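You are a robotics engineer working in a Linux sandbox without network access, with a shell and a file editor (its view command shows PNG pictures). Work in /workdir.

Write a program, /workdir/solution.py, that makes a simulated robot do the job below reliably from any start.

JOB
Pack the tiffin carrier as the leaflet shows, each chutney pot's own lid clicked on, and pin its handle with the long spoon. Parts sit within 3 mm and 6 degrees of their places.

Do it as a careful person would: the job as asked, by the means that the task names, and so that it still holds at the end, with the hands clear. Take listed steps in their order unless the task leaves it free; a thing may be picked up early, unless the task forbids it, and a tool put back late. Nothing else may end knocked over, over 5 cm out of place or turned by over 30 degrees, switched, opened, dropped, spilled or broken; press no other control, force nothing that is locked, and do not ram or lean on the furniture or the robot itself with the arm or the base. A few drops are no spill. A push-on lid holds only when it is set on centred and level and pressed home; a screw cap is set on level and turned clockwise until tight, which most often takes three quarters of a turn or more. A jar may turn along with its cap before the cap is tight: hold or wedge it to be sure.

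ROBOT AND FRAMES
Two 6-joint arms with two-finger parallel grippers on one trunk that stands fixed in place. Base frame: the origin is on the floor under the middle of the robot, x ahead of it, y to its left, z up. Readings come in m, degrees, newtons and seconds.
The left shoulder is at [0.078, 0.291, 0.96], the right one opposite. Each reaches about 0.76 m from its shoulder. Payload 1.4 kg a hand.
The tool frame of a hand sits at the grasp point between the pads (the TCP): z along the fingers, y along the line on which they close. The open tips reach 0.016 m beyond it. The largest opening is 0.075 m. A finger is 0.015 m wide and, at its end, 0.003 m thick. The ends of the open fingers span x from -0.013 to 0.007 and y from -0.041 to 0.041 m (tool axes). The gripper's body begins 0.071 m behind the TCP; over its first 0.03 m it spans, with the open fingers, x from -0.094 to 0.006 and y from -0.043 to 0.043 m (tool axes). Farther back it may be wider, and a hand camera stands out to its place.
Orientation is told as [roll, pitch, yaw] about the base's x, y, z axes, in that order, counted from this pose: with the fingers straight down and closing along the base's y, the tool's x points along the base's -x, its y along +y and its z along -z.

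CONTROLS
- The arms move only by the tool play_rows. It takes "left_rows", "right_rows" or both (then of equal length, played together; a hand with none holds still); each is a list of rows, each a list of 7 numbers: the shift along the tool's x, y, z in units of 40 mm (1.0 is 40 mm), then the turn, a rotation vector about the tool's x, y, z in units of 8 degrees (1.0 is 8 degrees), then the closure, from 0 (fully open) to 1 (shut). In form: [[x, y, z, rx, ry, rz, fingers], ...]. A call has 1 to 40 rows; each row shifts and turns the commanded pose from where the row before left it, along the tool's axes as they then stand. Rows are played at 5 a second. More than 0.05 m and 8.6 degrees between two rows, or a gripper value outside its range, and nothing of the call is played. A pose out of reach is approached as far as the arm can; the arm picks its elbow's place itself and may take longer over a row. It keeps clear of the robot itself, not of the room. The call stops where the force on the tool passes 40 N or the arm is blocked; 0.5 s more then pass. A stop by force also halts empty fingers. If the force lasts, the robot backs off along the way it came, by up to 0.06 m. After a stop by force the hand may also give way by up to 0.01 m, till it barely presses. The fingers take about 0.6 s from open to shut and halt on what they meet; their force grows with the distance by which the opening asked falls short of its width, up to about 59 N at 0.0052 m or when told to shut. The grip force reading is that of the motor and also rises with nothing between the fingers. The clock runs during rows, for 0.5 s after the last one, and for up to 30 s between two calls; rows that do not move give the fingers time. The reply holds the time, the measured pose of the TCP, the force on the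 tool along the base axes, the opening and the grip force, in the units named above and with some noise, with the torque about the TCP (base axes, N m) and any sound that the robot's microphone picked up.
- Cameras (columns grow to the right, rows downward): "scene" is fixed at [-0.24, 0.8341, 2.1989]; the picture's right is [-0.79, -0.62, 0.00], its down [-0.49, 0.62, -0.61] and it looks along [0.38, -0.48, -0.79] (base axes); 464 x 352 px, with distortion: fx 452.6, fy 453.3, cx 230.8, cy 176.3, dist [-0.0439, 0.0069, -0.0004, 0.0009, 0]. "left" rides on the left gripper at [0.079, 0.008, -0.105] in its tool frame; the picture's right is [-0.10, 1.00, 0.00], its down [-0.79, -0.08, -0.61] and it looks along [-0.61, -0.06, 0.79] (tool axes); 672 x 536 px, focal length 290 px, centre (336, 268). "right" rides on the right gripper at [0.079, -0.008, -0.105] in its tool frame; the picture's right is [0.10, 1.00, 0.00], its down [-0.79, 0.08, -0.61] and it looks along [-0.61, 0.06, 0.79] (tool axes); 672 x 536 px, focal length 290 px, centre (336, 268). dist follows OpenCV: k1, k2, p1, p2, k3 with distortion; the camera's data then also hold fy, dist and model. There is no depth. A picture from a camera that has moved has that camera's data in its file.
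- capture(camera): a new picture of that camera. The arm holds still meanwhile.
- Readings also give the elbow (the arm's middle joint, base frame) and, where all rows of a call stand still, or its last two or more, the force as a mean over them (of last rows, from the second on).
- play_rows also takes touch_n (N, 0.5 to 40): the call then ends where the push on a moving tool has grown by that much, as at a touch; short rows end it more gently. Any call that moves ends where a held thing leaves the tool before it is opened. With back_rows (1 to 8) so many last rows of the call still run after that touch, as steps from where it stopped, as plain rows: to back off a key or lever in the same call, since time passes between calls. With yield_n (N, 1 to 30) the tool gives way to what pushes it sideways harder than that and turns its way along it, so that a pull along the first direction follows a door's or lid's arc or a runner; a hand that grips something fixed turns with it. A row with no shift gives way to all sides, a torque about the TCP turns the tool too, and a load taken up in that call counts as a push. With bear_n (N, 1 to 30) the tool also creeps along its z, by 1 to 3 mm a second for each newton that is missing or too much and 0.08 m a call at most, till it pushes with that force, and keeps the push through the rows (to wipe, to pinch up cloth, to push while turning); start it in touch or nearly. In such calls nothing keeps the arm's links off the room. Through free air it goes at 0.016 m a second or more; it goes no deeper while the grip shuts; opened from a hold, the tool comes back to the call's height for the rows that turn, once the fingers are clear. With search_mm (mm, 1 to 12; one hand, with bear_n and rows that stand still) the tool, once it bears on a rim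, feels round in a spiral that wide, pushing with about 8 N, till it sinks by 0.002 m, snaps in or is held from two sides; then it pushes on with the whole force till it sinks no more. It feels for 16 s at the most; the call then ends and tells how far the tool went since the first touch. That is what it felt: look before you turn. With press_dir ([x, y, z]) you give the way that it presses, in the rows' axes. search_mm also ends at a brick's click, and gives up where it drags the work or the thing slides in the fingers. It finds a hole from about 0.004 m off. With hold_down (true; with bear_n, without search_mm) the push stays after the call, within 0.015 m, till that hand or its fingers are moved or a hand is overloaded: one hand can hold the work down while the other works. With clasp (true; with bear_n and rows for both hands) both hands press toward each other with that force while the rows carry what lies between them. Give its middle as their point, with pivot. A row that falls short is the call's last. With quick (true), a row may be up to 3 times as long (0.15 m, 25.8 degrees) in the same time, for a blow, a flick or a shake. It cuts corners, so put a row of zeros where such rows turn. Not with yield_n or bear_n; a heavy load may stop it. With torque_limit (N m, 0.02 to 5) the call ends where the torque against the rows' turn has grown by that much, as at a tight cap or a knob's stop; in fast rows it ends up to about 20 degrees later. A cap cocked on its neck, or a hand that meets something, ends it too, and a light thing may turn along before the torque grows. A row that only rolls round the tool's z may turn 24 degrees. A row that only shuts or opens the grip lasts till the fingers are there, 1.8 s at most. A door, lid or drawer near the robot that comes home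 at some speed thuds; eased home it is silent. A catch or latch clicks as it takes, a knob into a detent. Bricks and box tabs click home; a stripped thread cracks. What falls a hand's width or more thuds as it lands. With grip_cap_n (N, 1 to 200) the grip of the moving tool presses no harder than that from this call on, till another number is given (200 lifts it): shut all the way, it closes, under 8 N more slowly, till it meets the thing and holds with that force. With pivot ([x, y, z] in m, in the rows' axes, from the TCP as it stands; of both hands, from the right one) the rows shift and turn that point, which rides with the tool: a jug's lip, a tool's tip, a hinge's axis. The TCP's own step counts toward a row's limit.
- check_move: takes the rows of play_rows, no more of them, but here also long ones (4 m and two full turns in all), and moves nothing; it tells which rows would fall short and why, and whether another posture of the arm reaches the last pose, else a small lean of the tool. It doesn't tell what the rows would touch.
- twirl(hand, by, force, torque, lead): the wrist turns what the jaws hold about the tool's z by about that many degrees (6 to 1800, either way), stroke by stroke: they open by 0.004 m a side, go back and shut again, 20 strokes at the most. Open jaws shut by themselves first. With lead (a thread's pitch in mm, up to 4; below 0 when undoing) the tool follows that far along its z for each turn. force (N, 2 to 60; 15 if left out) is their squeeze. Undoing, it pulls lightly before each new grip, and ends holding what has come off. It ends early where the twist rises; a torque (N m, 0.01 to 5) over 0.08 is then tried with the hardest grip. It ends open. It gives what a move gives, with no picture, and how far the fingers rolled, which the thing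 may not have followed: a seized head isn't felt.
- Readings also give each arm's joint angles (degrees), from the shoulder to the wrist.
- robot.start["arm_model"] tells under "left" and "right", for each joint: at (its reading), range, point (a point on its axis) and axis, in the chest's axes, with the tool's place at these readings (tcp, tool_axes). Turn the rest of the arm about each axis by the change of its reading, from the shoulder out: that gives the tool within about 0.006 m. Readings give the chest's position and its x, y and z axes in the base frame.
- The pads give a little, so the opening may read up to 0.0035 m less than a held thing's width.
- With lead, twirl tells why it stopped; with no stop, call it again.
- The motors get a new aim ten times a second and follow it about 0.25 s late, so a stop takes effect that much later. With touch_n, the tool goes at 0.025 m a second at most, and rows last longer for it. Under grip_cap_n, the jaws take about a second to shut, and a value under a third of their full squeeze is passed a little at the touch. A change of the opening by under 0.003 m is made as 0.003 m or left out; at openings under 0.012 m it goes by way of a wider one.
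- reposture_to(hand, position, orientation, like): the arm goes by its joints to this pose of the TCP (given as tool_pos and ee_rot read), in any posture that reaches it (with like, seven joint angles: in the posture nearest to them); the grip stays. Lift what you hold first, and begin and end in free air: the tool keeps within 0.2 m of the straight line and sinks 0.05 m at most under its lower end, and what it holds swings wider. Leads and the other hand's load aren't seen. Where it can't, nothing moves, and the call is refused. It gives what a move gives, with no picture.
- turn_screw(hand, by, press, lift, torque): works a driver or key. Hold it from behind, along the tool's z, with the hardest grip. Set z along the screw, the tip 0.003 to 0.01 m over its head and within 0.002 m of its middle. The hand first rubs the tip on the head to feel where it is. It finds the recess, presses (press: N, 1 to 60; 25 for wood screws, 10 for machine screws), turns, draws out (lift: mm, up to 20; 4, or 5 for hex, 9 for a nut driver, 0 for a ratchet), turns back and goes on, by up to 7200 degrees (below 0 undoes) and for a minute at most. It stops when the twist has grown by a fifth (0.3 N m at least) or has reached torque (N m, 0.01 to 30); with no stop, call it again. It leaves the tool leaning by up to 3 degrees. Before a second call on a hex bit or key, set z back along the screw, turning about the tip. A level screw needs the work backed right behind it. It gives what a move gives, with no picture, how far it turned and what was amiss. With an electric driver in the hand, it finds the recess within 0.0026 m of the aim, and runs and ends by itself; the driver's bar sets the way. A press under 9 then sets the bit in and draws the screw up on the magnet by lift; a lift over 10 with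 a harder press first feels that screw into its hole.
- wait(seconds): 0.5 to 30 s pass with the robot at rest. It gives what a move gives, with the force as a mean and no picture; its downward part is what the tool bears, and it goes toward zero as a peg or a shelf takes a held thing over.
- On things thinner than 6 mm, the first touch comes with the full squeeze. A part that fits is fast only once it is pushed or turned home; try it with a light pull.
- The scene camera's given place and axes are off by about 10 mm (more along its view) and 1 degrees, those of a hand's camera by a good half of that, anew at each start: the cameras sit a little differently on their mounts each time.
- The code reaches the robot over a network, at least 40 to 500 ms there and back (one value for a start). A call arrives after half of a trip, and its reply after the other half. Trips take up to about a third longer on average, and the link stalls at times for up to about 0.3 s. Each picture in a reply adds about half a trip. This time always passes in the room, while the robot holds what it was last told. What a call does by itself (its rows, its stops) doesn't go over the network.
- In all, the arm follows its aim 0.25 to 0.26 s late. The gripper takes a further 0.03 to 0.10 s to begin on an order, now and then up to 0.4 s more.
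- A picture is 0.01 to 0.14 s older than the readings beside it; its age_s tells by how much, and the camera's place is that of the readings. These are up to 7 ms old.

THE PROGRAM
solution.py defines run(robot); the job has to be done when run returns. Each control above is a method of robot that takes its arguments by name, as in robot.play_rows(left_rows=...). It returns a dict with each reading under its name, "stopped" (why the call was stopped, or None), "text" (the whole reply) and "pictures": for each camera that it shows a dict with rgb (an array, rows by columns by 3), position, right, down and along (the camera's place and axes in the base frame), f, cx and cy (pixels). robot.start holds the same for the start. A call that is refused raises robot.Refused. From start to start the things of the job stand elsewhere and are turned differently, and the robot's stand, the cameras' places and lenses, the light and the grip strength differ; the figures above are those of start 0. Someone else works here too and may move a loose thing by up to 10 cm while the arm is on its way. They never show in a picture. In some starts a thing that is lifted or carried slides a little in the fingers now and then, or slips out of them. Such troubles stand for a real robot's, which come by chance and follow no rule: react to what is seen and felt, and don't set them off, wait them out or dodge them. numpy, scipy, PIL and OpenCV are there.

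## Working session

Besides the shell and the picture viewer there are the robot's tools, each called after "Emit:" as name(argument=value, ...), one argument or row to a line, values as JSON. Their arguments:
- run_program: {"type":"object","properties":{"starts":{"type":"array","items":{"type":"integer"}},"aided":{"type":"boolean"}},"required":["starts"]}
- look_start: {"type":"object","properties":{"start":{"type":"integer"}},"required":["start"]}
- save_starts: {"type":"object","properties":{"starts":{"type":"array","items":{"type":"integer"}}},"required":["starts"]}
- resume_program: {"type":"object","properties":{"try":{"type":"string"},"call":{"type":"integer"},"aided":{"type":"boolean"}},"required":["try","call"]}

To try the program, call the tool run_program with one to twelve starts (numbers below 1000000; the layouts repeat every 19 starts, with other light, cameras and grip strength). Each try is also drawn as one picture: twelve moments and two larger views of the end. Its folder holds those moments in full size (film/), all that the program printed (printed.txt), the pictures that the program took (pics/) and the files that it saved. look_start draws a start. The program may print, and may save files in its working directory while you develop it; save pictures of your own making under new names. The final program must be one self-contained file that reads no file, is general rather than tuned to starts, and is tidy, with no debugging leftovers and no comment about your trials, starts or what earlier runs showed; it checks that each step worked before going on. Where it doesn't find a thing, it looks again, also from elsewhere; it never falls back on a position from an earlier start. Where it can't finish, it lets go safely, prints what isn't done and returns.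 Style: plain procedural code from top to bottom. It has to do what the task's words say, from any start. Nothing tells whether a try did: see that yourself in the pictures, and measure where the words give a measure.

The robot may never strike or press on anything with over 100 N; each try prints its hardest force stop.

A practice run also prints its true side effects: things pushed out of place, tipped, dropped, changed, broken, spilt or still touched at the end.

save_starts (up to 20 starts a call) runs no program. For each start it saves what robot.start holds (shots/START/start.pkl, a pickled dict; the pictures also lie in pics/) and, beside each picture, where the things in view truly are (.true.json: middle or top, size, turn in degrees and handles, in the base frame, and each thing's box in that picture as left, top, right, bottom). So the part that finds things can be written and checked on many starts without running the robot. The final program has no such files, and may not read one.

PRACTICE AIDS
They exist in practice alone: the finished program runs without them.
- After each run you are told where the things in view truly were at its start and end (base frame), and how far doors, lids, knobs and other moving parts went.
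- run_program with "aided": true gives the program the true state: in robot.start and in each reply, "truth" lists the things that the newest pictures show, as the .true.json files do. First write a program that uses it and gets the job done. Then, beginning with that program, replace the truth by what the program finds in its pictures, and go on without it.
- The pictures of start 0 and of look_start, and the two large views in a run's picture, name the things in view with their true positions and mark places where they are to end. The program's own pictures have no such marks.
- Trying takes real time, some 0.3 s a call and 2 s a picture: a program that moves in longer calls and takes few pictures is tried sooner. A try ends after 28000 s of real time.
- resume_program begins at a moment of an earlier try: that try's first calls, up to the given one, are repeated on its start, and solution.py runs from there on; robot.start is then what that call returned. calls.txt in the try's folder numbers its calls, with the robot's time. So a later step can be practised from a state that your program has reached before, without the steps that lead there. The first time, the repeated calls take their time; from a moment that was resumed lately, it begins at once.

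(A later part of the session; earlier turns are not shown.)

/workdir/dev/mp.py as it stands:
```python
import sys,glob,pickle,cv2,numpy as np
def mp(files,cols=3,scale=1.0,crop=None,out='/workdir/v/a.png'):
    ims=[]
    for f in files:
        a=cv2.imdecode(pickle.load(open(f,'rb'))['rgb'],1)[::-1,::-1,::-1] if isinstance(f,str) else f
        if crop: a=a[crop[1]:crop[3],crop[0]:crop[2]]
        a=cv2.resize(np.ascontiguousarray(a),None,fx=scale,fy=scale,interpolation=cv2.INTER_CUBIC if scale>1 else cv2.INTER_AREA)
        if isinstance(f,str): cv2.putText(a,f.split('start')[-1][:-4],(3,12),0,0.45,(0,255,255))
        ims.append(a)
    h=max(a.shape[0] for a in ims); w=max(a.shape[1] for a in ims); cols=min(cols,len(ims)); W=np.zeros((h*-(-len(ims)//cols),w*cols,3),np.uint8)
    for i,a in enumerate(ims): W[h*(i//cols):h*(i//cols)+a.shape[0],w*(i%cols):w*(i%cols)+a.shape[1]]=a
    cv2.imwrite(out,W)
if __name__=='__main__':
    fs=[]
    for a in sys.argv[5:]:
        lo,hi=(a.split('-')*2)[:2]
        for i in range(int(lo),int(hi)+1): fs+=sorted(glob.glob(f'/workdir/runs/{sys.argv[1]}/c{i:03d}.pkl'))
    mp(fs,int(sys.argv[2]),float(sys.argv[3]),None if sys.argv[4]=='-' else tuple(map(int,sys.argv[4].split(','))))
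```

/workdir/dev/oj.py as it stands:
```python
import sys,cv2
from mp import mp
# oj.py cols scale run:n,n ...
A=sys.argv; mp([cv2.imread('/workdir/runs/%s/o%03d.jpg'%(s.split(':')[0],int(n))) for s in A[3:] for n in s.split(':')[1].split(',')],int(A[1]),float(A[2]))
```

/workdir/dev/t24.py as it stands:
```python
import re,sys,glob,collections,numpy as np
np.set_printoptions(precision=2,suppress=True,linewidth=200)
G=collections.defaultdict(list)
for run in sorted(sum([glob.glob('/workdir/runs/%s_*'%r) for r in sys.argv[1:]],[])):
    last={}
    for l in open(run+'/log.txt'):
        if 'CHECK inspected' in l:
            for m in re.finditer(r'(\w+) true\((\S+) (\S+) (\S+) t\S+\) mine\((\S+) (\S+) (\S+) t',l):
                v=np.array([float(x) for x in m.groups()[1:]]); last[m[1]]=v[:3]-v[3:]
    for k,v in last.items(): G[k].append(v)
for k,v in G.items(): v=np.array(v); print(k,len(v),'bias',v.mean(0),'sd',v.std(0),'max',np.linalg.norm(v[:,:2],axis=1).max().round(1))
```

Emit:
run_program(
  starts=[39,40,43,48,61,62,67,68,69,70,71,72],
  aided=true,
)

```text
start 39: the program ran to its end; ended at 1195 s after 635 calls; force stops 0; side effects: none; picture: runs/024_start39/film.png
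truly, at the start (base frame, m): tiffin carrier middle [0.532, -0.016, 0.826], turned -95.0 degrees; idli middle [0.452, -0.166, 0.753], turned -90.0 degrees; idli middle [0.452, -0.242, 0.753], turned -90.0 degrees; idli middle [0.452, -0.318, 0.753], turned -90.0 degrees; idli middle [0.452, -0.394, 0.753], turned -90.0 degrees; steel tier middle [0.421, 0.347, 0.767], turned -90.0 degrees; steel tier middle [0.587, 0.346, 0.767], turned -90.0 degrees; mint chutney pot middle [0.545, 0.228, 0.757], turned -90.0 degrees; tomato chutney pot middle [0.544, 0.152, 0.757], turned -90.0 degrees; vada middle [0.538, -0.185, 0.754], turned -90.0 degrees; vada middle [0.538, -0.28, 0.754], turned -90.0 degrees; vada middle [0.538, -0.375, 0.754], turned -90.0 degrees; tiffin lid middle [0.42, 0.191, 0.757], turned -90.0 degrees; carrying handle middle [0.63, -0.28, 0.777], turned -90.0 degrees; long tiffin spoon middle [0.385, -0.279, 0.754], turned -90.0 degrees; green pot lid middle [0.625, 0.228, 0.749], turned -90.0 degrees
truly, at the end (base frame, m): tiffin carrier middle [0.403, 0.002, 0.826], turned -80.0 degrees; steel tier middle [0.404, 0.003, 0.804], turned 140.0 degrees; steel tier middle [0.403, 0.003, 0.845], turned -124.0 degrees; tiffin lid middle [0.403, 0.003, 0.876], turned -119.0 degrees; carrying handle middle [0.402, 0.003, 0.905], turned -80.0 degrees; long tiffin spoon middle [0.405, -0.016, 0.897], turned -79.0 degrees; brown tray middle [0.505, 0.268, 0.747], turned -90.0 degrees; purple tray middle [0.52, -0.28, 0.747], turned -90.0 degrees; dishcloth middle [0.556, -0.596, 0.759], its own corners [[0.515, -0.574, 0.741], [0.511, -0.653, 0.747], [0.653, -0.644, 0.742], [0.7, -0.521, 0.741]], 27% lying open
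The carrier is packed and pinned.
real 1356 cpu 162 pics 209

start 40: the program ran to its end; ended at 1226 s after 626 calls; force stops 0; side effects: none; picture: runs/024_start40/film.png
truly, at the start (base frame, m): tiffin carrier middle [0.544, 0.004, 0.826], turned -93.0 degrees; idli middle [0.453, -0.169, 0.753], turned -91.0 degrees; idli middle [0.452, -0.245, 0.753], turned -91.0 degrees; idli middle [0.451, -0.321, 0.753], turned -91.0 degrees; idli middle [0.449, -0.397, 0.753], turned -91.0 degrees; steel tier middle [0.423, 0.376, 0.767], turned -93.0 degrees; steel tier middle [0.589, 0.368, 0.767], turned -93.0 degrees; mint chutney pot middle [0.542, 0.252, 0.757], turned -93.0 degrees; tomato chutney pot middle [0.538, 0.176, 0.757], turned -93.0 degrees; vada middle [0.539, -0.189, 0.754], turned -91.0 degrees; vada middle [0.537, -0.284, 0.754], turned -91.0 degrees; vada middle [0.536, -0.379, 0.754], turned -91.0 degrees; tiffin lid middle [0.416, 0.22, 0.757], turned -93.0 degrees; carrying handle middle [0.629, -0.286, 0.777], turned -91.0 degrees; long tiffin spoon middle [0.384, -0.28, 0.754], turned -91.0 degrees; green pot lid middle [0.622, 0.249, 0.749], turned -93.0 degrees
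truly, at the end (base frame, m): tiffin carrier middle [0.403, -0.005, 0.826], turned -80.0 degrees; steel tier middle [0.403, -0.005, 0.804], turned 143.0 degrees; steel tier middle [0.403, -0.004, 0.845], turned -117.0 degrees; tiffin lid middle [0.403, -0.005, 0.876], turned -125.0 degrees; carrying handle middle [0.403, -0.004, 0.905], turned -80.0 degrees; long tiffin spoon middle [0.406, -0.022, 0.897], turned -80.0 degrees; brown tray middle [0.504, 0.294, 0.747], turned -93.0 degrees; purple tray middle [0.519, -0.284, 0.747], turned -91.0 degrees; dishcloth middle [0.556, -0.597, 0.759], its own corners [[0.514, -0.574, 0.741], [0.511, -0.653, 0.747], [0.653, -0.644, 0.742], [0.7, -0.522, 0.741]], 27% lying open
Mishap: something was moved during the work on the red pot
The carrier is packed and pinned.
real 1421 cpu 166 pics 209

start 43: the program ran to its end; ended at 1284 s after 675 calls; force stops 0; side effects: none; picture: runs/024_start43/film.png
truly, at the start (base frame, m): tiffin carrier middle [0.563, 0.006, 0.826], turned -85.0 degrees; idli middle [0.452, -0.166, 0.753], turned -90.0 degrees; idli middle [0.452, -0.242, 0.753], turned -90.0 degrees; idli middle [0.452, -0.318, 0.753], turned -90.0 degrees; idli middle [0.452, -0.394, 0.753], turned -90.0 degrees; steel tier middle [0.434, 0.37, 0.767], turned -92.0 degrees; steel tier middle [0.6, 0.365, 0.767], turned -92.0 degrees; mint chutney pot middle [0.554, 0.248, 0.757], turned -92.0 degrees; tomato chutney pot middle [0.552, 0.172, 0.757], turned -92.0 degrees; vada middle [0.538, -0.185, 0.754], turned -90.0 degrees; vada middle [0.538, -0.28, 0.754], turned -90.0 degrees; vada middle [0.538, -0.375, 0.754], turned -90.0 degrees; tiffin lid middle [0.429, 0.214, 0.757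], turned -92.0 degrees; carrying handle middle [0.63, -0.28, 0.777], turned -90.0 degrees; long tiffin spoon middle [0.385, -0.279, 0.754], turned -90.0 degrees; green pot lid middle [0.634, 0.246, 0.749], turned -92.0 degrees
truly, at the end (base frame, m): tiffin carrier middle [0.401, -0.004, 0.826], turned -79.0 degrees; steel tier middle [0.401, -0.004, 0.804], turned 143.0 degrees; steel tier middle [0.401, -0.005, 0.845], turned -100.0 degrees; tiffin lid middle [0.401, -0.003, 0.876], turned -123.0 degrees; carrying handle middle [0.401, -0.003, 0.905], turned -79.0 degrees; long tiffin spoon middle [0.404, -0.023, 0.897], turned -79.0 degrees; brown tray middle [0.515, 0.29, 0.747], turned -92.0 degrees; purple tray middle [0.52, -0.28, 0.747], turned -90.0 degrees; dishcloth middle [0.556, -0.596, 0.759], its own corners [[0.515, -0.574, 0.741], [0.511, -0.653, 0.747], [0.653, -0.644, 0.742], [0.7, -0.521, 0.741]], 27% lying open
The carrier is packed and pinned.
real 1503 cpu 167 pics 216

start 48: the program ran to its end; ended at 1290 s after 644 calls; force stops 0; side effects: none; picture: runs/024_start48/film.png
truly, at the start (base frame, m): tiffin carrier middle [0.566, 0.073, 0.826], turned -90.0 degrees; idli middle [0.452, -0.116, 0.753], turned -90.0 degrees; idli middle [0.452, -0.192, 0.753], turned -90.0 degrees; idli middle [0.452, -0.268, 0.753], turned -90.0 degrees; idli middle [0.452, -0.344, 0.753], turned -90.0 degrees; steel tier middle [0.431, 0.417, 0.767], turned -93.0 degrees; steel tier middle [0.597, 0.409, 0.767], turned -93.0 degrees; mint chutney pot middle [0.549, 0.294, 0.757], turned -93.0 degrees; tomato chutney pot middle [0.546, 0.218, 0.757], turned -93.0 degrees; vada middle [0.538, -0.135, 0.754], turned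 -90.0 degrees; vada middle [0.538, -0.23, 0.754], turned -90.0 degrees; vada middle [0.538, -0.325, 0.754], turned -90.0 degrees; tiffin lid middle [0.424, 0.261, 0.757], turned -93.0 degrees; carrying handle middle [0.63, -0.23, 0.777], turned -90.0 degrees; long tiffin spoon middle [0.385, -0.229, 0.754], turned -90.0 degrees; green pot lid middle [0.629, 0.29, 0.749], turned -93.0 degrees
truly, at the end (base frame, m): tiffin carrier middle [0.404, 0.025, 0.826], turned -80.0 degrees; steel tier middle [0.405, 0.024, 0.845], turned 158.0 degrees; steel tier middle [0.404, 0.025, 0.804], turned -129.0 degrees; tiffin lid middle [0.404, 0.026, 0.876], turned -129.0 degrees; carrying handle middle [0.404, 0.026, 0.905], turned -80.0 degrees; long tiffin spoon middle [0.406, 0.008, 0.897], turned -80.0 degrees; brown tray middle [0.511, 0.335, 0.747], turned -93.0 degrees; purple tray middle [0.52, -0.23, 0.747], turned -90.0 degrees; dishcloth middle [0.556, -0.547, 0.759], its own corners [[0.514, -0.524, 0.741], [0.511, -0.603, 0.747], [0.653, -0.594, 0.742], [0.7, -0.472, 0.741]], 27% lying open
Mishap: something was moved during the work on the third vada
The carrier is packed and pinned.
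real 1488 cpu 173 pics 218

start 61: the program ran to its end; ended at 1565 s after 674 calls; force stops 0; side effects: none; picture: runs/024_start61/film.png
truly, at the start (base frame, m): tiffin carrier middle [0.531, 0.003, 0.826], turned -90.0 degrees; idli middle [0.441, -0.157, 0.753], turned -86.0 degrees; idli middle [0.447, -0.233, 0.753], turned -86.0 degrees; idli middle [0.452, -0.309, 0.753], turned -86.0 degrees; idli middle [0.457, -0.385, 0.753], turned -86.0 degrees; steel tier middle [0.418, 0.341, 0.767], turned -88.0 degrees; steel tier middle [0.584, 0.348, 0.767], turned -88.0 degrees; mint chutney pot middle [0.547, 0.228, 0.757], turned -88.0 degrees; tomato chutney pot middle [0.55, 0.152, 0.757], turned -88.0 degrees; vada middle [0.528, -0.17, 0.754], turned -86.0 degrees; vada middle [0.535, -0.265, 0.754], turned -86.0 degrees; vada middle [0.542, -0.359, 0.754], turned -86.0 degrees; tiffin lid middle [0.424, 0.185, 0.757], turned -88.0 degrees; carrying handle middle [0.627, -0.258, 0.777], turned -86.0 degrees; long tiffin spoon middle [0.382, -0.274, 0.754], turned -86.0 degrees; green pot lid middle [0.627, 0.232, 0.749], turned -88.0 degrees
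truly, at the end (base frame, m): tiffin carrier middle [0.4, 0.001, 0.826], turned -80.0 degrees; steel tier middle [0.401, 0.001, 0.804], turned -145.0 degrees; steel tier middle [0.4, 0.001, 0.845], turned -119.0 degrees; tiffin lid middle [0.399, 0.001, 0.876], turned -112.0 degrees; carrying handle middle [0.4, 0.002, 0.905], turned -81.0 degrees; long tiffin spoon middle [0.403, -0.018, 0.897], turned -79.0 degrees; brown tray middle [0.505, 0.267, 0.747], turned -88.0 degrees; purple tray middle [0.517, -0.266, 0.747], turned -86.0 degrees; dishcloth middle [0.556, -0.596, 0.759], its own corners [[0.515, -0.574, 0.741], [0.511, -0.653, 0.747], [0.653, -0.644, 0.742], [0.7, -0.521, 0.741]], 27% lying open
Mishap: something was moved during the work on the fourth idli
The carrier is packed and pinned.
real 1705 cpu 164 pics 217

start 62: the program ran to its end; ended at 1305 s after 624 calls; force stops 0; side effects: none; picture: runs/024_start62/film.png
truly, at the start (base frame, m): tiffin carrier middle [0.563, 0.006, 0.826], turned -85.0 degrees; idli middle [0.452, -0.166, 0.753], turned -90.0 degrees; idli middle [0.452, -0.242, 0.753], turned -90.0 degrees; idli middle [0.452, -0.318, 0.753], turned -90.0 degrees; idli middle [0.452, -0.394, 0.753], turned -90.0 degrees; steel tier middle [0.434, 0.37, 0.767], turned -92.0 degrees; steel tier middle [0.6, 0.365, 0.767], turned -92.0 degrees; mint chutney pot middle [0.554, 0.248, 0.757], turned -92.0 degrees; tomato chutney pot middle [0.552, 0.172, 0.757], turned -92.0 degrees; vada middle [0.538, -0.185, 0.754], turned -90.0 degrees; vada middle [0.538, -0.28, 0.754], turned -90.0 degrees; vada middle [0.538, -0.375, 0.754], turned -90.0 degrees; tiffin lid middle [0.429, 0.214, 0.757],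 turned -92.0 degrees; carrying handle middle [0.63, -0.28, 0.777], turned -90.0 degrees; long tiffin spoon middle [0.385, -0.279, 0.754], turned -90.0 degrees; green pot lid middle [0.634, 0.246, 0.749], turned -92.0 degrees
truly, at the end (base frame, m): tiffin carrier middle [0.398, -0.001, 0.826], turned -79.0 degrees; steel tier middle [0.399, -0.001, 0.804], turned 143.0 degrees; steel tier middle [0.399, -0.002, 0.845], turned -101.0 degrees; tiffin lid middle [0.399, -0.001, 0.876], turned -123.0 degrees; carrying handle middle [0.399, 0.0, 0.905], turned -79.0 degrees; long tiffin spoon middle [0.403, -0.018, 0.897], turned -80.0 degrees; purple tray middle [0.52, -0.28, 0.747], turned -90.0 degrees; brown tray middle [0.515, 0.289, 0.747], turned -92.0 degrees; dishcloth middle [0.556, -0.597, 0.759], its own corners [[0.514, -0.574, 0.741], [0.511, -0.653, 0.747], [0.653, -0.644, 0.742], [0.7, -0.522, 0.741]], 27% lying open
Mishap: something was moved during the work on the second idli
The carrier is packed and pinned.
real 1444 cpu 161 pics 207

start 67: the program ran to its end; ended at 1460 s after 810 calls; force stops 0; side effects: none; picture: runs/024_start67/film.png
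truly, at the start (base frame, m): tiffin carrier middle [0.566, 0.073, 0.826], turned -90.0 degrees; idli middle [0.452, -0.116, 0.753], turned -90.0 degrees; idli middle [0.452, -0.192, 0.753], turned -90.0 degrees; idli middle [0.452, -0.268, 0.753], turned -90.0 degrees; idli middle [0.452, -0.344, 0.753], turned -90.0 degrees; steel tier middle [0.431, 0.417, 0.767], turned -93.0 degrees; steel tier middle [0.597, 0.409, 0.767], turned -93.0 degrees; mint chutney pot middle [0.549, 0.294, 0.757], turned -93.0 degrees; tomato chutney pot middle [0.546, 0.218, 0.757], turned -93.0 degrees; vada middle [0.538, -0.135, 0.754], turned -90.0 degrees; vada middle [0.538, -0.23, 0.754], turned -90.0 degrees; vada middle [0.538, -0.325, 0.754], turned -90.0 degrees; tiffin lid middle [0.424, 0.261, 0.757], turned -93.0 degrees; carrying handle middle [0.63, -0.23, 0.777], turned -90.0 degrees; long tiffin spoon middle [0.385, -0.229, 0.754], turned -90.0 degrees; green pot lid middle [0.629, 0.29, 0.749], turned -93.0 degrees
truly, at the end (base frame, m): tiffin carrier middle [0.402, 0.025, 0.826], turned -80.0 degrees; steel tier middle [0.401, 0.025, 0.804], turned 143.0 degrees; steel tier middle [0.402, 0.024, 0.845], turned -109.0 degrees; tiffin lid middle [0.403, 0.025, 0.876], turned -125.0 degrees; carrying handle middle [0.403, 0.026, 0.905], turned -80.0 degrees; long tiffin spoon middle [0.407, 0.008, 0.897], turned -80.0 degrees; brown tray middle [0.511, 0.335, 0.747], turned -93.0 degrees; purple tray middle [0.52, -0.228, 0.747], turned -90.0 degrees; dishcloth middle [0.556, -0.547, 0.759], its own corners [[0.514, -0.524, 0.741], [0.511, -0.603, 0.747], [0.653, -0.594, 0.742], [0.7, -0.472, 0.741]], 27% lying open
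Mishap: something was moved during the work on the third vada
Mishap: something is in the right hand's way
Mishap: something is in the right hand's way
Mishap: something is in the right hand's way
Mishap: something is in the right hand's way
The carrier is packed and pinned.
real 1751 cpu 184 pics 241

start 68: the program ran to its end; ended at 1243 s after 616 calls; force stops 0; side effects: none; picture: runs/024_start68/film.png
truly, at the start (base frame, m): tiffin carrier middle [0.54, -0.027, 0.826], turned -87.0 degrees; idli middle [0.452, -0.166, 0.753], turned -90.0 degrees; idli middle [0.452, -0.242, 0.753], turned -90.0 degrees; idli middle [0.452, -0.318, 0.753], turned -90.0 degrees; idli middle [0.452, -0.394, 0.753], turned -90.0 degrees; steel tier middle [0.428, 0.381, 0.767], turned -92.0 degrees; steel tier middle [0.594, 0.374, 0.767], turned -92.0 degrees; mint chutney pot middle [0.547, 0.258, 0.757], turned -92.0 degrees; tomato chutney pot middle [0.543, 0.182, 0.757], turned -92.0 degrees; vada middle [0.538, -0.185, 0.754], turned -90.0 degrees; vada middle [0.538, -0.28, 0.754], turned -90.0 degrees; vada middle [0.538, -0.375, 0.754], turned -90.0 degrees; tiffin lid middle [0.421, 0.225, 0.757], turned -92.0 degrees; carrying handle middle [0.63, -0.28, 0.777], turned -90.0 degrees; long tiffin spoon middle [0.385, -0.279, 0.754], turned -90.0 degrees; green pot lid middle [0.627, 0.254, 0.749], turned -92.0 degrees
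truly, at the end (base frame, m): tiffin carrier middle [0.405, 0.001, 0.826], turned -81.0 degrees; steel tier middle [0.405, 0.001, 0.804], turned 143.0 degrees; steel tier middle [0.405, 0.001, 0.845], turned -120.0 degrees; tiffin lid middle [0.405, 0.001, 0.876], turned -121.0 degrees; carrying handle middle [0.405, 0.002, 0.905], turned -81.0 degrees; long tiffin spoon middle [0.409, -0.016, 0.897], turned -80.0 degrees; brown tray middle [0.509, 0.299, 0.747], turned -92.0 degrees; purple tray middle [0.52, -0.28, 0.747], turned -90.0 degrees; dishcloth middle [0.556, -0.597, 0.759], its own corners [[0.514, -0.574, 0.741], [0.511, -0.653, 0.747], [0.653, -0.644, 0.742], [0.7, -0.522, 0.741]], 27% lying open
The carrier is packed and pinned.
real 1423 cpu 160 pics 202

start 69: the program ran to its end; ended at 1595 s after 701 calls; force stops 0; side effects: none; picture: runs/024_start69/film.png
truly, at the start (base frame, m): tiffin carrier middle [0.565, 0.031, 0.826], turned -99.0 degrees; idli middle [0.452, -0.116, 0.753], turned -90.0 degrees; idli middle [0.452, -0.192, 0.753], turned -90.0 degrees; idli middle [0.452, -0.268, 0.753], turned -90.0 degrees; idli middle [0.452, -0.344, 0.753], turned -90.0 degrees; steel tier middle [0.443, 0.443, 0.767], turned -90.0 degrees; steel tier middle [0.609, 0.443, 0.767], turned -90.0 degrees; mint chutney pot middle [0.568, 0.325, 0.757], turned -90.0 degrees; tomato chutney pot middle [0.568, 0.249, 0.757], turned -90.0 degrees; vada middle [0.538, -0.135, 0.754], turned -90.0 degrees; vada middle [0.538, -0.23, 0.754], turned -90.0 degrees; vada middle [0.538, -0.325, 0.754], turned -90.0 degrees; tiffin lid middle [0.444, 0.287, 0.757], turned -90.0 degrees; carrying handle middle [0.63, -0.23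, 0.777], turned -90.0 degrees; long tiffin spoon middle [0.385, -0.229, 0.754], turned -90.0 degrees; green pot lid middle [0.648, 0.325, 0.749], turned -90.0 degrees
truly, at the end (base frame, m): tiffin carrier middle [0.408, 0.042, 0.826], turned -80.0 degrees; steel tier middle [0.408, 0.042, 0.804], turned 146.0 degrees; steel tier middle [0.408, 0.042, 0.845], turned -118.0 degrees; tiffin lid middle [0.408, 0.042, 0.876], turned -126.0 degrees; carrying handle middle [0.408, 0.042, 0.905], turned -80.0 degrees; long tiffin spoon middle [0.412, 0.025, 0.897], turned -80.0 degrees; brown tray middle [0.528, 0.365, 0.747], turned -90.0 degrees; purple tray middle [0.52, -0.23, 0.747], turned -90.0 degrees; dishcloth middle [0.556, -0.546, 0.759], its own corners [[0.515, -0.524, 0.741], [0.511, -0.603, 0.747], [0.653, -0.594, 0.742], [0.7, -0.471, 0.741]], 27% lying open
The carrier is packed and pinned.
real 1786 cpu 173 pics 224

start 70: the program ran to its end; ended at 1310 s after 670 calls; force stops 0; side effects: none; picture: runs/024_start70/film.png
truly, at the start (base frame, m): tiffin carrier middle [0.566, 0.041, 0.826], turned -90.0 degrees; idli middle [0.448, -0.119, 0.753], turned -88.0 degrees; idli middle [0.45, -0.195, 0.753], turned -88.0 degrees; idli middle [0.452, -0.271, 0.753], turned -88.0 degrees; idli middle [0.455, -0.347, 0.753], turned -88.0 degrees; steel tier middle [0.436, 0.428, 0.767], turned -90.0 degrees; steel tier middle [0.602, 0.428, 0.767], turned -90.0 degrees; mint chutney pot middle [0.56, 0.31, 0.757], turned -90.0 degrees; tomato chutney pot middle [0.56, 0.234, 0.757], turned -90.0 degrees; vada middle [0.534, -0.136, 0.754], turned -88.0 degrees; vada middle [0.537, -0.231, 0.754], turned -88.0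 degrees; vada middle [0.54, -0.326, 0.754], turned -88.0 degrees; tiffin lid middle [0.436, 0.272, 0.757], turned -90.0 degrees; carrying handle middle [0.629, -0.228, 0.777], turned -88.0 degrees; long tiffin spoon middle [0.384, -0.234, 0.754], turned -88.0 degrees; green pot lid middle [0.64, 0.31, 0.749], turned -90.0 degrees
truly, at the end (base frame, m): tiffin carrier middle [0.411, 0.037, 0.826], turned -82.0 degrees; steel tier middle [0.412, 0.037, 0.804], turned 141.0 degrees; steel tier middle [0.412, 0.038, 0.845], turned -102.0 degrees; tiffin lid middle [0.411, 0.037, 0.876], turned -122.0 degrees; carrying handle middle [0.411, 0.038, 0.905], turned -82.0 degrees; long tiffin spoon middle [0.415, 0.019, 0.897], turned -81.0 degrees; brown tray middle [0.52, 0.35, 0.747], turned -90.0 degrees; purple tray middle [0.519, -0.231, 0.747], turned -88.0 degrees; dishcloth middle [0.556, -0.547, 0.759], its own corners [[0.514, -0.524, 0.741], [0.511, -0.603, 0.747], [0.653, -0.594, 0.742], [0.7, -0.472, 0.741]], 27% lying open
The carrier is packed and pinned.
real 1430 cpu 166 pics 214

start 71: the program ran to its end; ended at 1255 s after 627 calls; force stops 0; side effects: none; picture: runs/024_start71/film.png
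truly, at the start (base frame, m): tiffin carrier middle [0.513, -0.053, 0.826], turned -85.0 degrees; idli middle [0.402, -0.215, 0.753], turned -88.0 degrees; idli middle [0.404, -0.291, 0.753], turned -88.0 degrees; idli middle [0.406, -0.367, 0.753], turned -88.0 degrees; idli middle [0.408, -0.443, 0.753], turned -88.0 degrees; steel tier middle [0.366, 0.297, 0.767], turned -90.0 degrees; steel tier middle [0.532, 0.296, 0.767], turned -90.0 degrees; mint chutney pot middle [0.489, 0.178, 0.757], turned -90.0 degrees; tomato chutney pot middle [0.489, 0.102, 0.757], turned -90.0 degrees; vada middle [0.489, -0.231, 0.754], turned -88.0 degrees; vada middle [0.491, -0.326, 0.754], turned -88.0 degrees; vada middle [0.494, -0.421, 0.754], turned -88.0 degrees; tiffin lid middle [0.365, 0.141, 0.757], turned -90.0 degrees; carrying handle middle [0.583, -0.324, 0.777], turned -88.0 degrees; long tiffin spoon middle [0.338, -0.329, 0.754], turned -88.0 degrees; green pot lid middle [0.569, 0.178, 0.749], turned -90.0 degrees
truly, at the end (base frame, m): tiffin carrier middle [0.36, -0.031, 0.826], turned -80.0 degrees; steel tier middle [0.36, -0.031, 0.804], turned -147.0 degrees; steel tier middle [0.36, -0.031, 0.845], turned -143.0 degrees; tiffin lid middle [0.36, -0.032, 0.876], turned -115.0 degrees; carrying handle middle [0.36, -0.031, 0.905], turned -80.0 degrees; long tiffin spoon middle [0.362, -0.049, 0.897], turned -80.0 degrees; purple tray middle [0.473, -0.327, 0.747], turned -88.0 degrees; brown tray middle [0.449, 0.218, 0.747], turned -90.0 degrees; dishcloth middle [0.506, -0.646, 0.759], its own corners [[0.465, -0.624, 0.741], [0.461, -0.703, 0.747], [0.603, -0.694, 0.742], [0.65, -0.571, 0.741]], 27% lying open
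Mishap: stopped in row 7 (right hand): the held thing left the tool; the commanded pose is now the measured one
The carrier is packed and pinned.
real 1385 cpu 156 pics 206

start 72: the program ran to its end; ended at 1168 s after 613 calls; force stops 0; side effects: none; picture: runs/024_start72/film.png
truly, at the start (base frame, m): tiffin carrier middle [0.518, -0.098, 0.826], turned -85.0 degrees; idli middle [0.401, -0.246, 0.753], turned -91.0 degrees; idli middle [0.401, -0.322, 0.753], turned -91.0 degrees; idli middle [0.4, -0.398, 0.753], turned -91.0 degrees; idli middle [0.399, -0.474, 0.753], turned -91.0 degrees; steel tier middle [0.385, 0.253, 0.767], turned -93.0 degrees; steel tier middle [0.551, 0.245, 0.767], turned -93.0 degrees; mint chutney pot middle [0.503, 0.129, 0.757], turned -93.0 degrees; tomato chutney pot middle [0.5, 0.053, 0.757], turned -93.0 degrees; vada middle [0.487, -0.266, 0.754], turned -91.0 degrees; vada middle [0.486, -0.361, 0.754], turned -91.0 degrees; vada middle [0.485, -0.456, 0.754], turned -91.0 degrees; tiffin lid middle [0.378, 0.097, 0.757], turned -93.0 degrees; carrying handle middle [0.578, -0.361, 0.777], turned -91.0 degrees; long tiffin spoon middle [0.333, -0.358, 0.754], turned -91.0 degrees; green pot lid middle [0.583, 0.126, 0.749], turned -93.0 degrees
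truly, at the end (base frame, m): tiffin carrier middle [0.347, -0.075, 0.826], turned -79.0 degrees; steel tier middle [0.347, -0.075, 0.804], turned -141.0 degrees; steel tier middle [0.347, -0.075, 0.845], turned -149.0 degrees; tiffin lid middle [0.347, -0.074, 0.876], turned -113.0 degrees; carrying handle middle [0.346, -0.075, 0.905], turned -79.0 degrees; long tiffin spoon middle [0.35, -0.092, 0.897], turned -79.0 degrees; purple tray middle [0.468, -0.36, 0.747], turned -91.0 degrees; brown tray middle [0.465, 0.171, 0.747], turned -93.0 degrees; dishcloth middle [0.506, -0.696, 0.759], its own corners [[0.465, -0.674, 0.741], [0.461, -0.753, 0.747], [0.603, -0.744, 0.742], [0.65, -0.621, 0.741]], 27% lying open
The carrier is packed and pinned.
real 1341 cpu 171 pics 202
```

```bash
cd /workdir/dev; cat sm.py | head -40; python3 sm.py 024 | cut -c1-420
```

```text
import sys,glob,re
# sm.py RUNNO : one summary per start
for d in sorted(glob.glob('/workdir/runs/%s_*'%sys.argv[1])):
    L=open(d+'/log.txt').read().split('\n'); print('##',d.split('/')[-1],[l for l in L if '=====' in l][-1])
    steps={}; last={}; moved={}; lost={}; cur='survey'; ev=[]
    for l in L:
        if m:=re.match(r'\d+ STEP (.*) (\d+)',l): steps[m[1]]=int(m[2]); cur=m[1]
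        if 'CHECK inspected' in l:
            for m in re.finditer(r'(\w+) true\((\S+) (\S+) (\S+) t(\S+)\)',l): last[m[1]]=[float(v) for v in m.groups()[1:]]
        if m:=re.match(r'\d+ +MOVED (\D+) ',l): moved[m[1]]=moved.get(m[1],0)+1
        if m:=re.match(r'(\d+) +LOST (\D+) (still|found)',l): lost.setdefault(m[2],[]).append(m[1]+m[3][0])
        if 'MISHAP' in l or ('!!' in l and 'snap' not in l) or 'Error' in l: ev.append('%s{%s}'%(l.replace('MISHAP ','')[:130],cur))
    G=dict(fiid=(26.2,-26.2),seid=(-26.2,-26.2),thid=(26.2,26.2),foid=(-26.2,26.2),repo=(0,30),grpo=(0,-30),reca=(0,30),grca=(0,-30),fiva=(28.6,-16.5),seva=(-28.6,-16.5),thva=(0,33),spo=(18.3,0))
    if last: print('  err',' '.join('%s:%.1f'%(k,((v[0]-G.get(k,(0,0))[0])**2+(v[1]-G.get(k,(0,0))[1])**2)**.5)+('/t%d'%v[3] if v[3]>2 else '') for k,v in last.items()))
    print('  retries',{k:v for k,v in steps.items() if v>1},'snaps',sum('snap' in l for l in L),'moved',moved,'lost',{k:v if len(v)<5 else v[:2]+[len(v)]+v[-1:] for k,v in lost.items()})
    for e in ev[:int(sys.argv[2]) if sys.argv[2:] else 8]: print('   ',e)
## 024_start39 635 ===== end clock 1195.4 cpu 162
  err fiid:1.7 seid:0.4 thid:1.5 foid:0.4 fiti:1.4 repo:1.3 grpo:1.7 grca:1.8 seti:1.0 fiva:1.2 seva:1.1 thva:0.6 lid:1.0 han:1.4 spo:1.2
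  retries {'third vada': 2, 'spoon': 2} snaps 2 moved {'first tier': 1, 'carrier': 1} lost {'green cap': ['283s']}
## 024_start40 626 ===== end clock 1226.3 cpu 166
  err fiid:0.7 seid:0.7 thid:0.7 foid:1.0 fiti:0.0 repo:1.6 grpo:1.2 reca:1.6 grca:1.1 seti:1.0 fiva:0.6 seva:0.9 thva:0.8 lid:0.0 han:1.0 spo:1.0
  retries {'red pot': 2, 'green pot': 2, 'spoon': 2} snaps 2 moved {'carrier': 3} lost {'red pot': ['197f']}
    197 something was moved during the work on the red pot{red pot}
## 024_start43 675 ===== end clock 1284.4 cpu 167
  err fiid:0.5 seid:0.5 thid:0.5 foid:0.5 fiti:1.0 repo:0.7 grpo:1.6 reca:0.7 grca:1.6 seti:1.0 fiva:1.0 seva:1.3 thva:1.2 lid:1.0 han:1.0 spo:1.0
  retries {'red pot': 2, 'first vada': 2, 'spoon': 2} snaps 2 moved {'third vada': 1, 'carrier': 3} lost {}
## 024_start48 644 ===== end clock 1290.4 cpu 173
  err fiid:2.2 seid:0.4 thid:0.9 foid:0.7 fiti:0.0 repo:1.0 grpo:1.1 grca:1.1 seti:1.4 fiva:1.1 seva:1.4 thva:0.8 lid:1.0 han:1.0 spo:1.6
  retries {'third idli': 2, 'green pot': 2, 'third vada': 3, 'spoon': 2} snaps 2 moved {'carrier': 2, 'second idli': 2} lost {'third vada': ['453s']}
    453 something was moved during the work on the third vada{third vada}
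## 024_start61 674 ===== end clock 1564.7 cpu 164
  err fiid:0.7 seid:1.4 thid:0.7 foid:0.7 fiti:1.0 repo:1.0 grpo:1.0 grca:0.9 seti:0.0 fiva:1.7 seva:0.4 thva:0.8 lid:1.0 han:1.0 spo:1.0
  retries {'fourth idli': 2, 'red pot': 2, 'first vada': 2, 'spoon': 2} snaps 2 moved {'first tier': 1, 'second tier': 1, 'second vada': 1, 'carrier': 1} lost {'fourth idli': ['148f']}
    148 something was moved during the work on the fourth idli{fourth idli}
## 024_start62 624 ===== end clock 1305.0 cpu 161
  err fiid:1.7 seid:1.8 thid:1.1 foid:0.5 fiti:1.0 repo:0.7 grpo:1.6 grca:1.6 seti:1.4 fiva:0.9 seva:1.5 thva:0.4 lid:1.0 han:1.4 spo:1.9
  retries {'second idli': 3, 'spoon': 2} snaps 2 moved {'second idli': 1, 'first vada': 1, 'handle': 1} lost {'second idli': ['90s']}
    90 something was moved during the work on the second idli{second idli}
## 024_start67 810 ===== end clock 1460.0 cpu 184
  err fiid:0.5 seid:1.1 thid:0.5 foid:1.4 fiti:0.0 repo:0.7 grpo:0.7 grca:0.7 seti:1.0 fiva:1.1 seva:1.2 thva:1.8 lid:1.0 han:1.4 spo:1.9
  retries {'first idli': 2, 'first vada': 3, 'third vada': 6, 'spoon': 2} snaps 2 moved {'carrier': 4} lost {'green cap': ['295s'], 'third vada': ['501f']}
    501 something was moved during the work on the third vada{third vada}
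    509 something is in the right hand's way{third vada}
    518 something is in the right hand's way{third vada}
    546 something is in the right hand's way{third vada}
    584 something is in the right hand's way{third vada}
## 024_start68 616 ===== end clock 1242.6 cpu 160
  err fiid:0.9 seid:1.5 thid:0.4 foid:0.5 fiti:0.0 repo:1.2 grpo:0.6 grca:0.6 seti:0.0 fiva:1.2 seva:1.1 thva:0.7 lid:0.0 han:1.0 spo:1.4
  retries {'spoon': 2} snaps 2 moved {'carrier': 1, 'second tier': 1, 'first vada': 1} lost {}
## 024_start69 701 ===== end clock 1594.5 cpu 173
  err fiid:0.9 seid:0.9 thid:1.0 foid:1.4 fiti:1.0 repo:0.6 grpo:1.6 grca:1.6 seti:0.0 fiva:1.1 seva:0.8 thva:1.5 lid:0.0 han:0.0 spo:1.3
  retries {'red pot': 2, 'third vada': 2, 'spoon': 2} snaps 2 moved {'first tier': 1, 'carrier': 1} lost {}
## 024_start70 670 ===== end clock 1309.8 cpu 166
  err fiid:1.3 seid:1.2 thid:1.0 foid:0.2 fiti:0.0 repo:0.8 grpo:0.8 reca:0.8 grca:0.8 seti:1.4 fiva:0.3 seva:1.3 thva:0.4 lid:0.0 han:1.0 spo:1.3
  retries {'first idli': 2, 'second idli': 2, 'spoon': 2} snaps 2 moved {'green pot': 1, 'red pot': 1} lost {}
## 024_start71 627 ===== end clock 1254.7 cpu 156
  err fiid:0.4 seid:1.7 thid:2.1 foid:1.3 fiti:0.0 repo:0.4 grpo:1.7 grca:1.7 seti:0.0 fiva:1.9 seva:0.4 thva:2.2 lid:1.0 han:0.0 spo:1.2
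  retries {'first idli': 3, 'spoon': 2} snaps 2 moved {'first vada': 1} lost {}
    68 !! stopped in row 7 (right hand): the held thing left the tool; the commanded pose is now the measured one ['stopped in row 7 ({first idli}
    68 stopped in row 7 (right hand): the held thing left the tool; the commanded pose is now the measured one{first idli}
## 024_start72 613 ===== end clock 1168.2 cpu 171
  err fiid:1.1 seid:0.5 thid:1.1 foid:0.5 fiti:0.0 repo:1.6 grpo:1.6 grca:1.6 seti:0.0 fiva:0.9 seva:1.3 thva:1.7 lid:1.0 han:1.0 spo:1.0
  retries {'spoon': 2} snaps 2 moved {'first tier': 1, 'handle': 1} lost {}
```

```bash
cd /workdir/dev; python3 t24.py 024 | tail -12 | cut -c1-250
```

```text
fiti 12 bias [-0.12 -0.03 -0.13] sd [0.25 0.38 0.04] max 0.8
repo 12 bias [-0.07  0.01  0.12] sd [0.4  0.36 0.09] max 0.9
grpo 12 bias [-0.02 -0.08  0.18] sd [0.47 0.45 0.11] max 0.9
grca 12 bias [-0.02 -0.04 -0.  ] sd [0.48 0.44 0.14] max 1.0
seti 12 bias [ 0.18 -0.02 -0.19] sd [0.46 0.33 0.05] max 0.9
fiva 12 bias [ 0.14 -0.18  0.14] sd [0.45 0.34 0.14] max 1.0
seva 12 bias [ 0.4  -0.23  0.27] sd [0.39 0.5  0.09] max 1.2
thva 12 bias [ 0.13 -0.41  0.45] sd [0.42 0.58 0.08] max 1.8
lid 12 bias [-0.5   0.03 -0.5 ] sd [0.51 0.44 0.11] max 1.5
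han 12 bias [-0.77 -0.11 -0.42] sd [0.33 0.53 0.1 ] max 1.5
spo 12 bias [0.38 0.3  0.1 ] sd [0.48 0.82 0.19] max 1.7
reca 3 bias [-0.03  0.1  -0.13] sd [0.31 0.42 0.12] max 0.8
```

```bash
cd /workdir/dev; cat lg.py | head -20; awk '$1>=497 && $1<=625' ../runs/024_start67/log.txt | grep -v "^[0-9]* way" | cut -c1-210 | head -70
```

```text
import sys,re
# lg.py RUN from to [keep-regex for pic items]
run,a,b=sys.argv[1],int(sys.argv[2]),int(sys.argv[3]); keep=sys.argv[4] if len(sys.argv)>4 else None
for l in open('/workdir/runs/%s/log.txt'%run):
    m=re.match(r'(\d+) (.*)',l)
    if not m: print(l.rstrip()); continue
    if not a<=int(m[1])<=b: continue
    w=m[2].split()
    if w[0]=='pic':
        if keep: print(m[1],*w[:3],*[x for x in w[3:] if re.match(keep,x)])
    elif w[0]=='way' and len(sys.argv)<6: continue
    else: print(re.sub(r'\s+',' ',re.sub(r'(\.\d)\d(?!\d)',r'\1',re.sub(r'\| C.*','',l))).replace('[ ','[').replace(' ]',']')[:260])
497 pic 165 right rig:0.9:0.1:0 spo:0.91:0.3:2 thva:0.81:1.1:2 car:0.59:0.8:2 seti:0.73:1.0:2 fiti:0.61:0.6:2 fiva:0.69:1.0:1 seva:0.65:0.7:1
497 CHECK inspected grca true(0.6 -29.6 64.3 t0) mine(1.1 -30.1 64.3 t0.0) seti true(1.0 -0.2 82.0 t0) mine(0.8 -0.5 82.1 t0.0) fiva true(27.5 -16.3 86.0 t0) mine(27.9 -16.4 85.5 t0.0) seva true(-27.4 -16.3 86.
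497 ===== first vada clock 946.3 cpu 125
497 STEP third vada 1
497 grip plan third vada right style/gap,spare x2 [ 0.  40.   0.  24.4 65.9  7.  48.8]
498 grip right 70.0 200 -> 70.0 0.1
498 travel right [ 534.3  -140.94  797.22] legs 2 tried 1 ends [45.07 14.74]
501 pic 166 right rig:0.87:0.1:0 han:0.76:3.1:3 thva:0.14:0.5:3 seti:0.71:1.6:3 fiti:0.78:0.8:2
501   LOST third vada found [ 477.58 -103.93  743.54] 0.77
501 MISHAP something was moved during the work on the third vada
501 STEP third vada 2
501 grip plan third vada right style/gap,spare x2 [ 0.  40.   0.  22.2 53.6  7.  49. ]
502 grip right 70.0 200 -> 70.0 0.1
502 travel right [ 470.32 -108.66  796.86] legs 2 tried 1 ends [18.69 14.41]
504 pic 167 right rig:0.87:0.1:0 han:0.69:1.3:2 thva:0.79:1.2:5 car:0.76:1.8:3
507 pic 168 right rig:0.85:0.2:0 spo:0.77:1.9:8 han:0.66:3.4:1 thva:0.76:0.7:4 car:0.72:2.1:2
509 MISHAP something is in the right hand's way
509 STEP third vada 3
510 grip plan third vada right style/gap,spare x2 [ 0.  40.   0.  21.7 54.1  7.  48.6]
511 grip right 70.0 200 -> 70.0 0.1
511 travel right [ 470.16 -108.53  797.46] legs 1 tried 0 ends [15.1  14.28]
513 pic 169 right rig:0.86:0.1:0 han:0.68:1.4:2 thva:0.79:0.5:4 car:0.77:1.7:3
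516 pic 170 right rig:0.86:0.2:0 spo:0.75:1.3:7 han:0.72:1.3:1 thva:0.76:0.7:4 car:0.62:2.2:2
518 MISHAP something is in the right hand's way
518 STEP third vada 4
519 grip plan third vada right style/gap,spare x2 [ 0.  40.   0.  21.2 54.2  7.  48.9]
520 grip right 70.0 200 -> 70.0 0.0
520 travel right [ 470.01 -108.45  797.59] legs 1 tried 0 ends [13.54 14.12]
522 pic 171 right rig:0.87:0.1:0 han:0.7:1.1:2 thva:0.77:0.6:4 car:0.79:1.1:3
525   MOVED carrier 0.65 1
525 pic 172 right rig:0.86:0.2:0 spo:0.79:1.2:7 han:0.71:1.1:1 thva:0.76:0.6:4 car:0.77:1.8:16
537 settle right 11 [ 1.39 -2.8   0.18] [-0.55 -0.37 -0.69]
538 grip right 0.0 3.5 -> 48.8 4.3
540 pic 173 right han:0.7:0.9:2 car:0.73:2.1:5 thva:0.83:0.5:5
540 in hand third vada [-0.52  0.02  0.24] [ 0.37 -0.01  0.13]
540 release third vada [ 0.  0. 52.] 0.10 []
540 travel right [425.34  28.68 904.16] legs 3 tried 27 ends [13.81 18.34]
542   MOVED carrier 0.65 1
542 pic 174 right lid:0.79:1.9:6 car:0.8:1.6:22 seva:0.71:0.4:2 fiva:0.74:0.9:2 seti:0.83:0.6:3 thva:0.84:0.3:3
542 CHECK top thva true(-5.8 23.5 142.0 t0) mine(-5.4 24.2 141.6 t0.9) | C [0.402, 0.025] -79.0 0
544 pic 175 right lid:0.73:3.1:6 han:0.67:1.4:1 car:0.79:1.4:4 seva:0.71:0.4:3 fiva:0.69:0.8:3 seti:0.86:0.9:4 thva:0.7:1.0:3
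546 MISHAP something is in the right hand's way
546 STEP third vada 5
547 grip right 0.0 3.5 -> 48.8 4.2
549 release third vada [0. 0. 0.] 0.00 []
549 travel right [ 469.51 -108.89  803.4 ] legs 2 tried 3 ends [16.57 26.19]
551 pic 176 right han:0.7:1.4:2 car:0.75:2.3:4 thva:0.82:0.6:3
551 CHECK top thva true(141.7 45.9 45.0 t0) mine(142.0 46.0 45.3 t0.5) | C [0.402, 0.025] -79.0 0
555 grip right 66.0 200 -> 66.0 0.0
556 CHECK opened thva true(140.8 46.1 4.0 t0) mine(140.6 46.5 3.9 t0.2) | C [0.402, 0.025] -79.0 0
557 grip plan third vada right style/gap,spare x2 [ 0.  40.   0.  21.5 54.3  7.  49.3]
558 grip right 70.0 200 -> 70.0 0.1
558 travel right [ 470.29 -107.9   797.68] legs 1 tried 0 ends [15.05 14.38]
560 pic 177 right rig:0.87:0.1:0 han:0.69:1.6:2 thva:0.77:0.9:7 car:0.75:2.2:3
563 pic 178 right rig:0.87:0.1:0 spo:0.76:1.8:7 han:0.71:0.8:1 thva:0.77:0.7:3 car:0.65:3.0:2
575 settle right 11 [ 2.08 -1.55  0.12] [-0.28 -0.39 -0.33]
576 grip right 0.0 3.5 -> 48.8 2.6
578 pic 179 right han:0.68:1.0:2 car:0.77:1.0:4 thva:0.83:0.4:5
578 in hand third vada [ 0.03  0.05 -0.59] [0.54 0.02 0.13]
578 release third vada [ 0.  0. 64.] 0.10 []
578 travel right [428.59  29.61 904.03] legs 3 tried 14 ends [16.88 18.3 ]
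580 pic 180 right lid:0.78:1.6:5 han:0.68:1.3:2 car:0.82:1.7:3 fiva:0.7:0.6:2 seva:0.72:0.5:2 seti:0.82:1.4:3 thva:0.85:0.2:3
580 CHECK top thva true(-6.6 24.6 142.0 t0) mine(-6.1 24.6 142.1 t0.6) | C [0.402, 0.025] -79.0 0
582 pic 181 right lid:0.72:1.7:5 han:0.65:0.4:1 car:0.85:1.3:3 fiva:0.7:0.7:3 seva:0.66:1.0:2 seti:0.87:1.0:4 thva:0.75:1.1:3
584 MISHAP something is in the right hand's way
584 STEP third vada 6
585 grip right 0.0 3.5 -> 46.2 7.5
587 release third vada [0. 0. 0.] 0.00 []
587 travel right [ 470.41 -108.34  803.  ] legs 3 tried 8 ends [15.61 26.87]
589 pic 182 right han:0.71:1.5:2 car:0.75:2.2:4 thva:0.73:1.0:3
```

```bash
cd /workdir/dev; awk '($1>=505 && $1<=510) || ($1>=526 && $1<=529)|| ($1>=542 && $1<=548) || ($1>=581 && $1<=585)' ../runs/024_start67/moves.txt | sed 's/  */ /g; s/ld \[[^]]*\]//' | cut -c1-230; python3 lg.py 024_start67 589 640 | cut -c1-200 | grep -v travel; python3 oj.py 2 1 024_start67:167,168,175,181
```

```text
505 drive right 4 miss [-0.08 -0.13 -0.2 0.39 -0.04 -0.04] way [-0.5 1. 1. -1. -0. -0.9] sag [-0.02 -0.04 0.03 -0.26 -0.02 -0.01]  err [-0.7 0.6 -1.2] F [-1.1 -0.5 1.2] op 70.0 
506 drive right 5 miss [ 0.34 0.12 -0.2 0.24 -0.05 0.05] way [-0.7 1. 1. -1. -0.3 -0.3] sag [-0.03 -0.07 -0.02 -0.16 -0.03 -0.02]  err [ 1. -2.6 0.4] F [-0.8 -1. 0.1] op 70.0 
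508 drive right 2 miss [ 0.39 0.3 -0.34 0.11 -0.65 0.21] way [ 1. 0.8 -1. 1. 0.5 0.4] sag [ 0.05 -0.04 -0.06 -0.1 -0.05 -0.01]  err [ 1.1 -5. 0.6] F [ 0.4 -2.7 1.3] op 69.6 
509 drive right 2 miss [ 0.26 0.23 -0.12 -0.23 -0.89 0.15] way [ 1. 1. -1. 0.5 -1. 0.9] sag [ 0.15 0.04 -0.15 -0.07 -0.3 0.05]  err [ 1. -4.5 0.5] F [-1.3 -3.3 2.8] op 69.6 
510 drive right 7 miss [ 0.03 0.08 -0.3 0.18 -0.08 0.02] way [ 0. -1. -1. 1. 0. 0.] sag [0. 0. 0. 0. 0. 0.]  err [-1. -0.7 -0.6] F [ 0. -0.6 -0.7] op 70.0 
526 drive right 2 miss [ 0.37 -0.03 0.03 0.05 -0.54 0.25] way [ 1. 1. -0.3 -1. -0.1 -0. ] sag [-0.06 0.31 -0.06 -0.14 -0.1 -0.05]  err [ 1.7 -3. -0.1] F [-0.3 -2.8 2.8] op 69.6 
527 drive right 2 miss [ 0.33 0.01 -0.02 0.15 -0.54 0.29] way [ 1. -0.2 0.2 0.2 -1. 0.9] sag [ 0.03 0.3 -0.06 -0.13 -0.28 0.01]  err [ 1.7 -2.8 0.1] F [-0.4 -3.3 3.6] op 69.6 
528 drive right 2 miss [ 0.33 0.02 -0.06 0.18 -0.57 0.14] way [ 1. 0. -0.1 0.7 -1. 1. ] sag [ 0.11 0.31 -0.06 -0.09 -0.47 0.08]  err [ 1.6 -2.8 0.1] F [-1. -2.3 2. ] op 69.6 
529 drive right 2 miss [ 0.29 0.03 -0.06 0.17 -0.66 0.03] way [ 1. 0.1 -0.3 0.9 -1. 0.6] sag [ 0.2 0.31 -0.08 -0.05 -0.67 0.12]  err [ 1.7 -3. 0.2] F [ 0.6 -2.3 1.8] op 69.6 
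543 drive right 10 miss [-0.25 -0.07 -0.1 0.09 0.35 -0.47] way [-1. 1. 1. -1. 0.2 -0.3] sag [ 0.35 0.13 -0.01 -0.17 -0.33 0.25]  err [-1.6 1.6 -1.2] F [-0.4 0.5 0.8] op 48.8 
545 drive right 4 miss [-0.27 -0.29 -0.19 0.17 0.37 0.01] way [-1. 1. 1. -1. 1. -1.] sag [ 0.35 0.13 -0.01 -0.17 -0.33 0.25]  err [-2.8 1.6 -3.4] F [-0.1 -0.7 0.9] op 48.8 
546 drive right 2 miss [-0.18 -0.06 0.15 -0.31 0.32 -0.27] way [-1. -1. -1. 0.9 1. 0. ] sag [ 0.29 0.06 -0.05 -0.13 -0.24 0.25]  err [-1.9 1.6 -0.4] F [ 0.2 0.7 -0.7] op 48.8 
548 drive right 1 miss [-0.04 -0.03 -0.17 0.31 0.11 0.08] way [ 0. 0. 0. -0.1 0. 0. ] sag [0. 0. 0. 0. 0. 0.]  err [-0.1 0.2 -0.8] F [ 0.4 -0.1 0.5] op 48.8 
581 drive right 10 miss [-0.19 -0.26 -0.29 -0.01 0.35 -0.42] way [-1. 1. 1. -1. 0.1 -0.8] sag [ 0.22 0.39 -0.03 0.25 -0.43 0.18]  err [-3. 0.3 -4. ] F [-0.1 0.2 -0.1] op 48.8 
583 drive right 3 miss [-0.13 -0.31 -0.1 -0.43 0.35 0. ] way [-0.9 1. 1. -1. 1. -1. ] sag [ 0.22 0.39 -0.03 0.25 -0.43 0.18]  err [-3.3 -0.5 -4. ] F [-0.6 -1. 0. ] op 46.2 
584 drive right 2 miss [-0.31 -0.27 0.03 -0.28 0.32 -0.11] way [-0.6 -1. -0.5 -1. 1. -0.1] sag [ 0.19 0.31 -0.05 0.12 -0.34 0.18]  err [-2.1 0.4 -2.6] F [-1.1 0.4 -1.4] op 46.2 
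589 CHECK top thva true(140.0 47.3 46.0 t1) mine(140.4 46.2 46.4 t0.5) 
593 grip right 66.0 200 -> 66.0 0.2 
594 CHECK opened thva true(140.1 48.3 4.0 t0) mine(141.7 47.2 4.2 t0.3) 
595 grip plan third vada right style/gap,spare x2 [0. 40. 0. 22.7 54.3 6.9 49.7] 
596 grip right 70.0 200 -> 70.3 0.0 
613 settle right 11 [0.7 -2.6 0.0] [-0.6 -0.1 -0.4] 
614 grip right 0.0 3.5 -> 46.9 5.0 
616 in hand third vada [0.0 0.0 -0.7] [0.8 0.8 0.2] 
616 release third vada [0. 0. 64.] 0.1 [] 
618 CHECK top thva true(-6.1 27.6 142.0 t1) mine(-5.6 26.9 142.8 t0.5) 
627 settle right 7 [-0.4 -0.3 -1.2 -0.4 -0.3 -1.2] [-0.2 0.0 0.1] 
628 CHECK lined up thva true(1.3 34.3 89.0 t1) mine(0.3 32.5 89.4 t0.2) 
629 grip right 57.6 200 -> 57.8 0.1 
630 CHECK opened thva true(1.3 34.3 86.0 t0) mine(-0.2 33.6 85.7 t0.0) 
636 CHECK inspected grca true(0.6 -29.6 64.3 t0) mine(1.1 -30.1 64.3 t0.0) seti true(1.0 -0.2 82.0 t0) mine(0.7 -0.5 82.2 t0.0) fiva true(27.5 -16.3 86.0 t0) mine(27.9 -16.2 85.8 t0.2) seva true(-27.4
636 ===== third vada clock 1171.1 cpu 153 
636 STEP lid 1 
637 grip plan lid left style/gap,spare x2 [0. 15. 0. 50. 58.8 26.5 16.7] 
638 grip left 37.4 200 -> 38.0 0.2 
```

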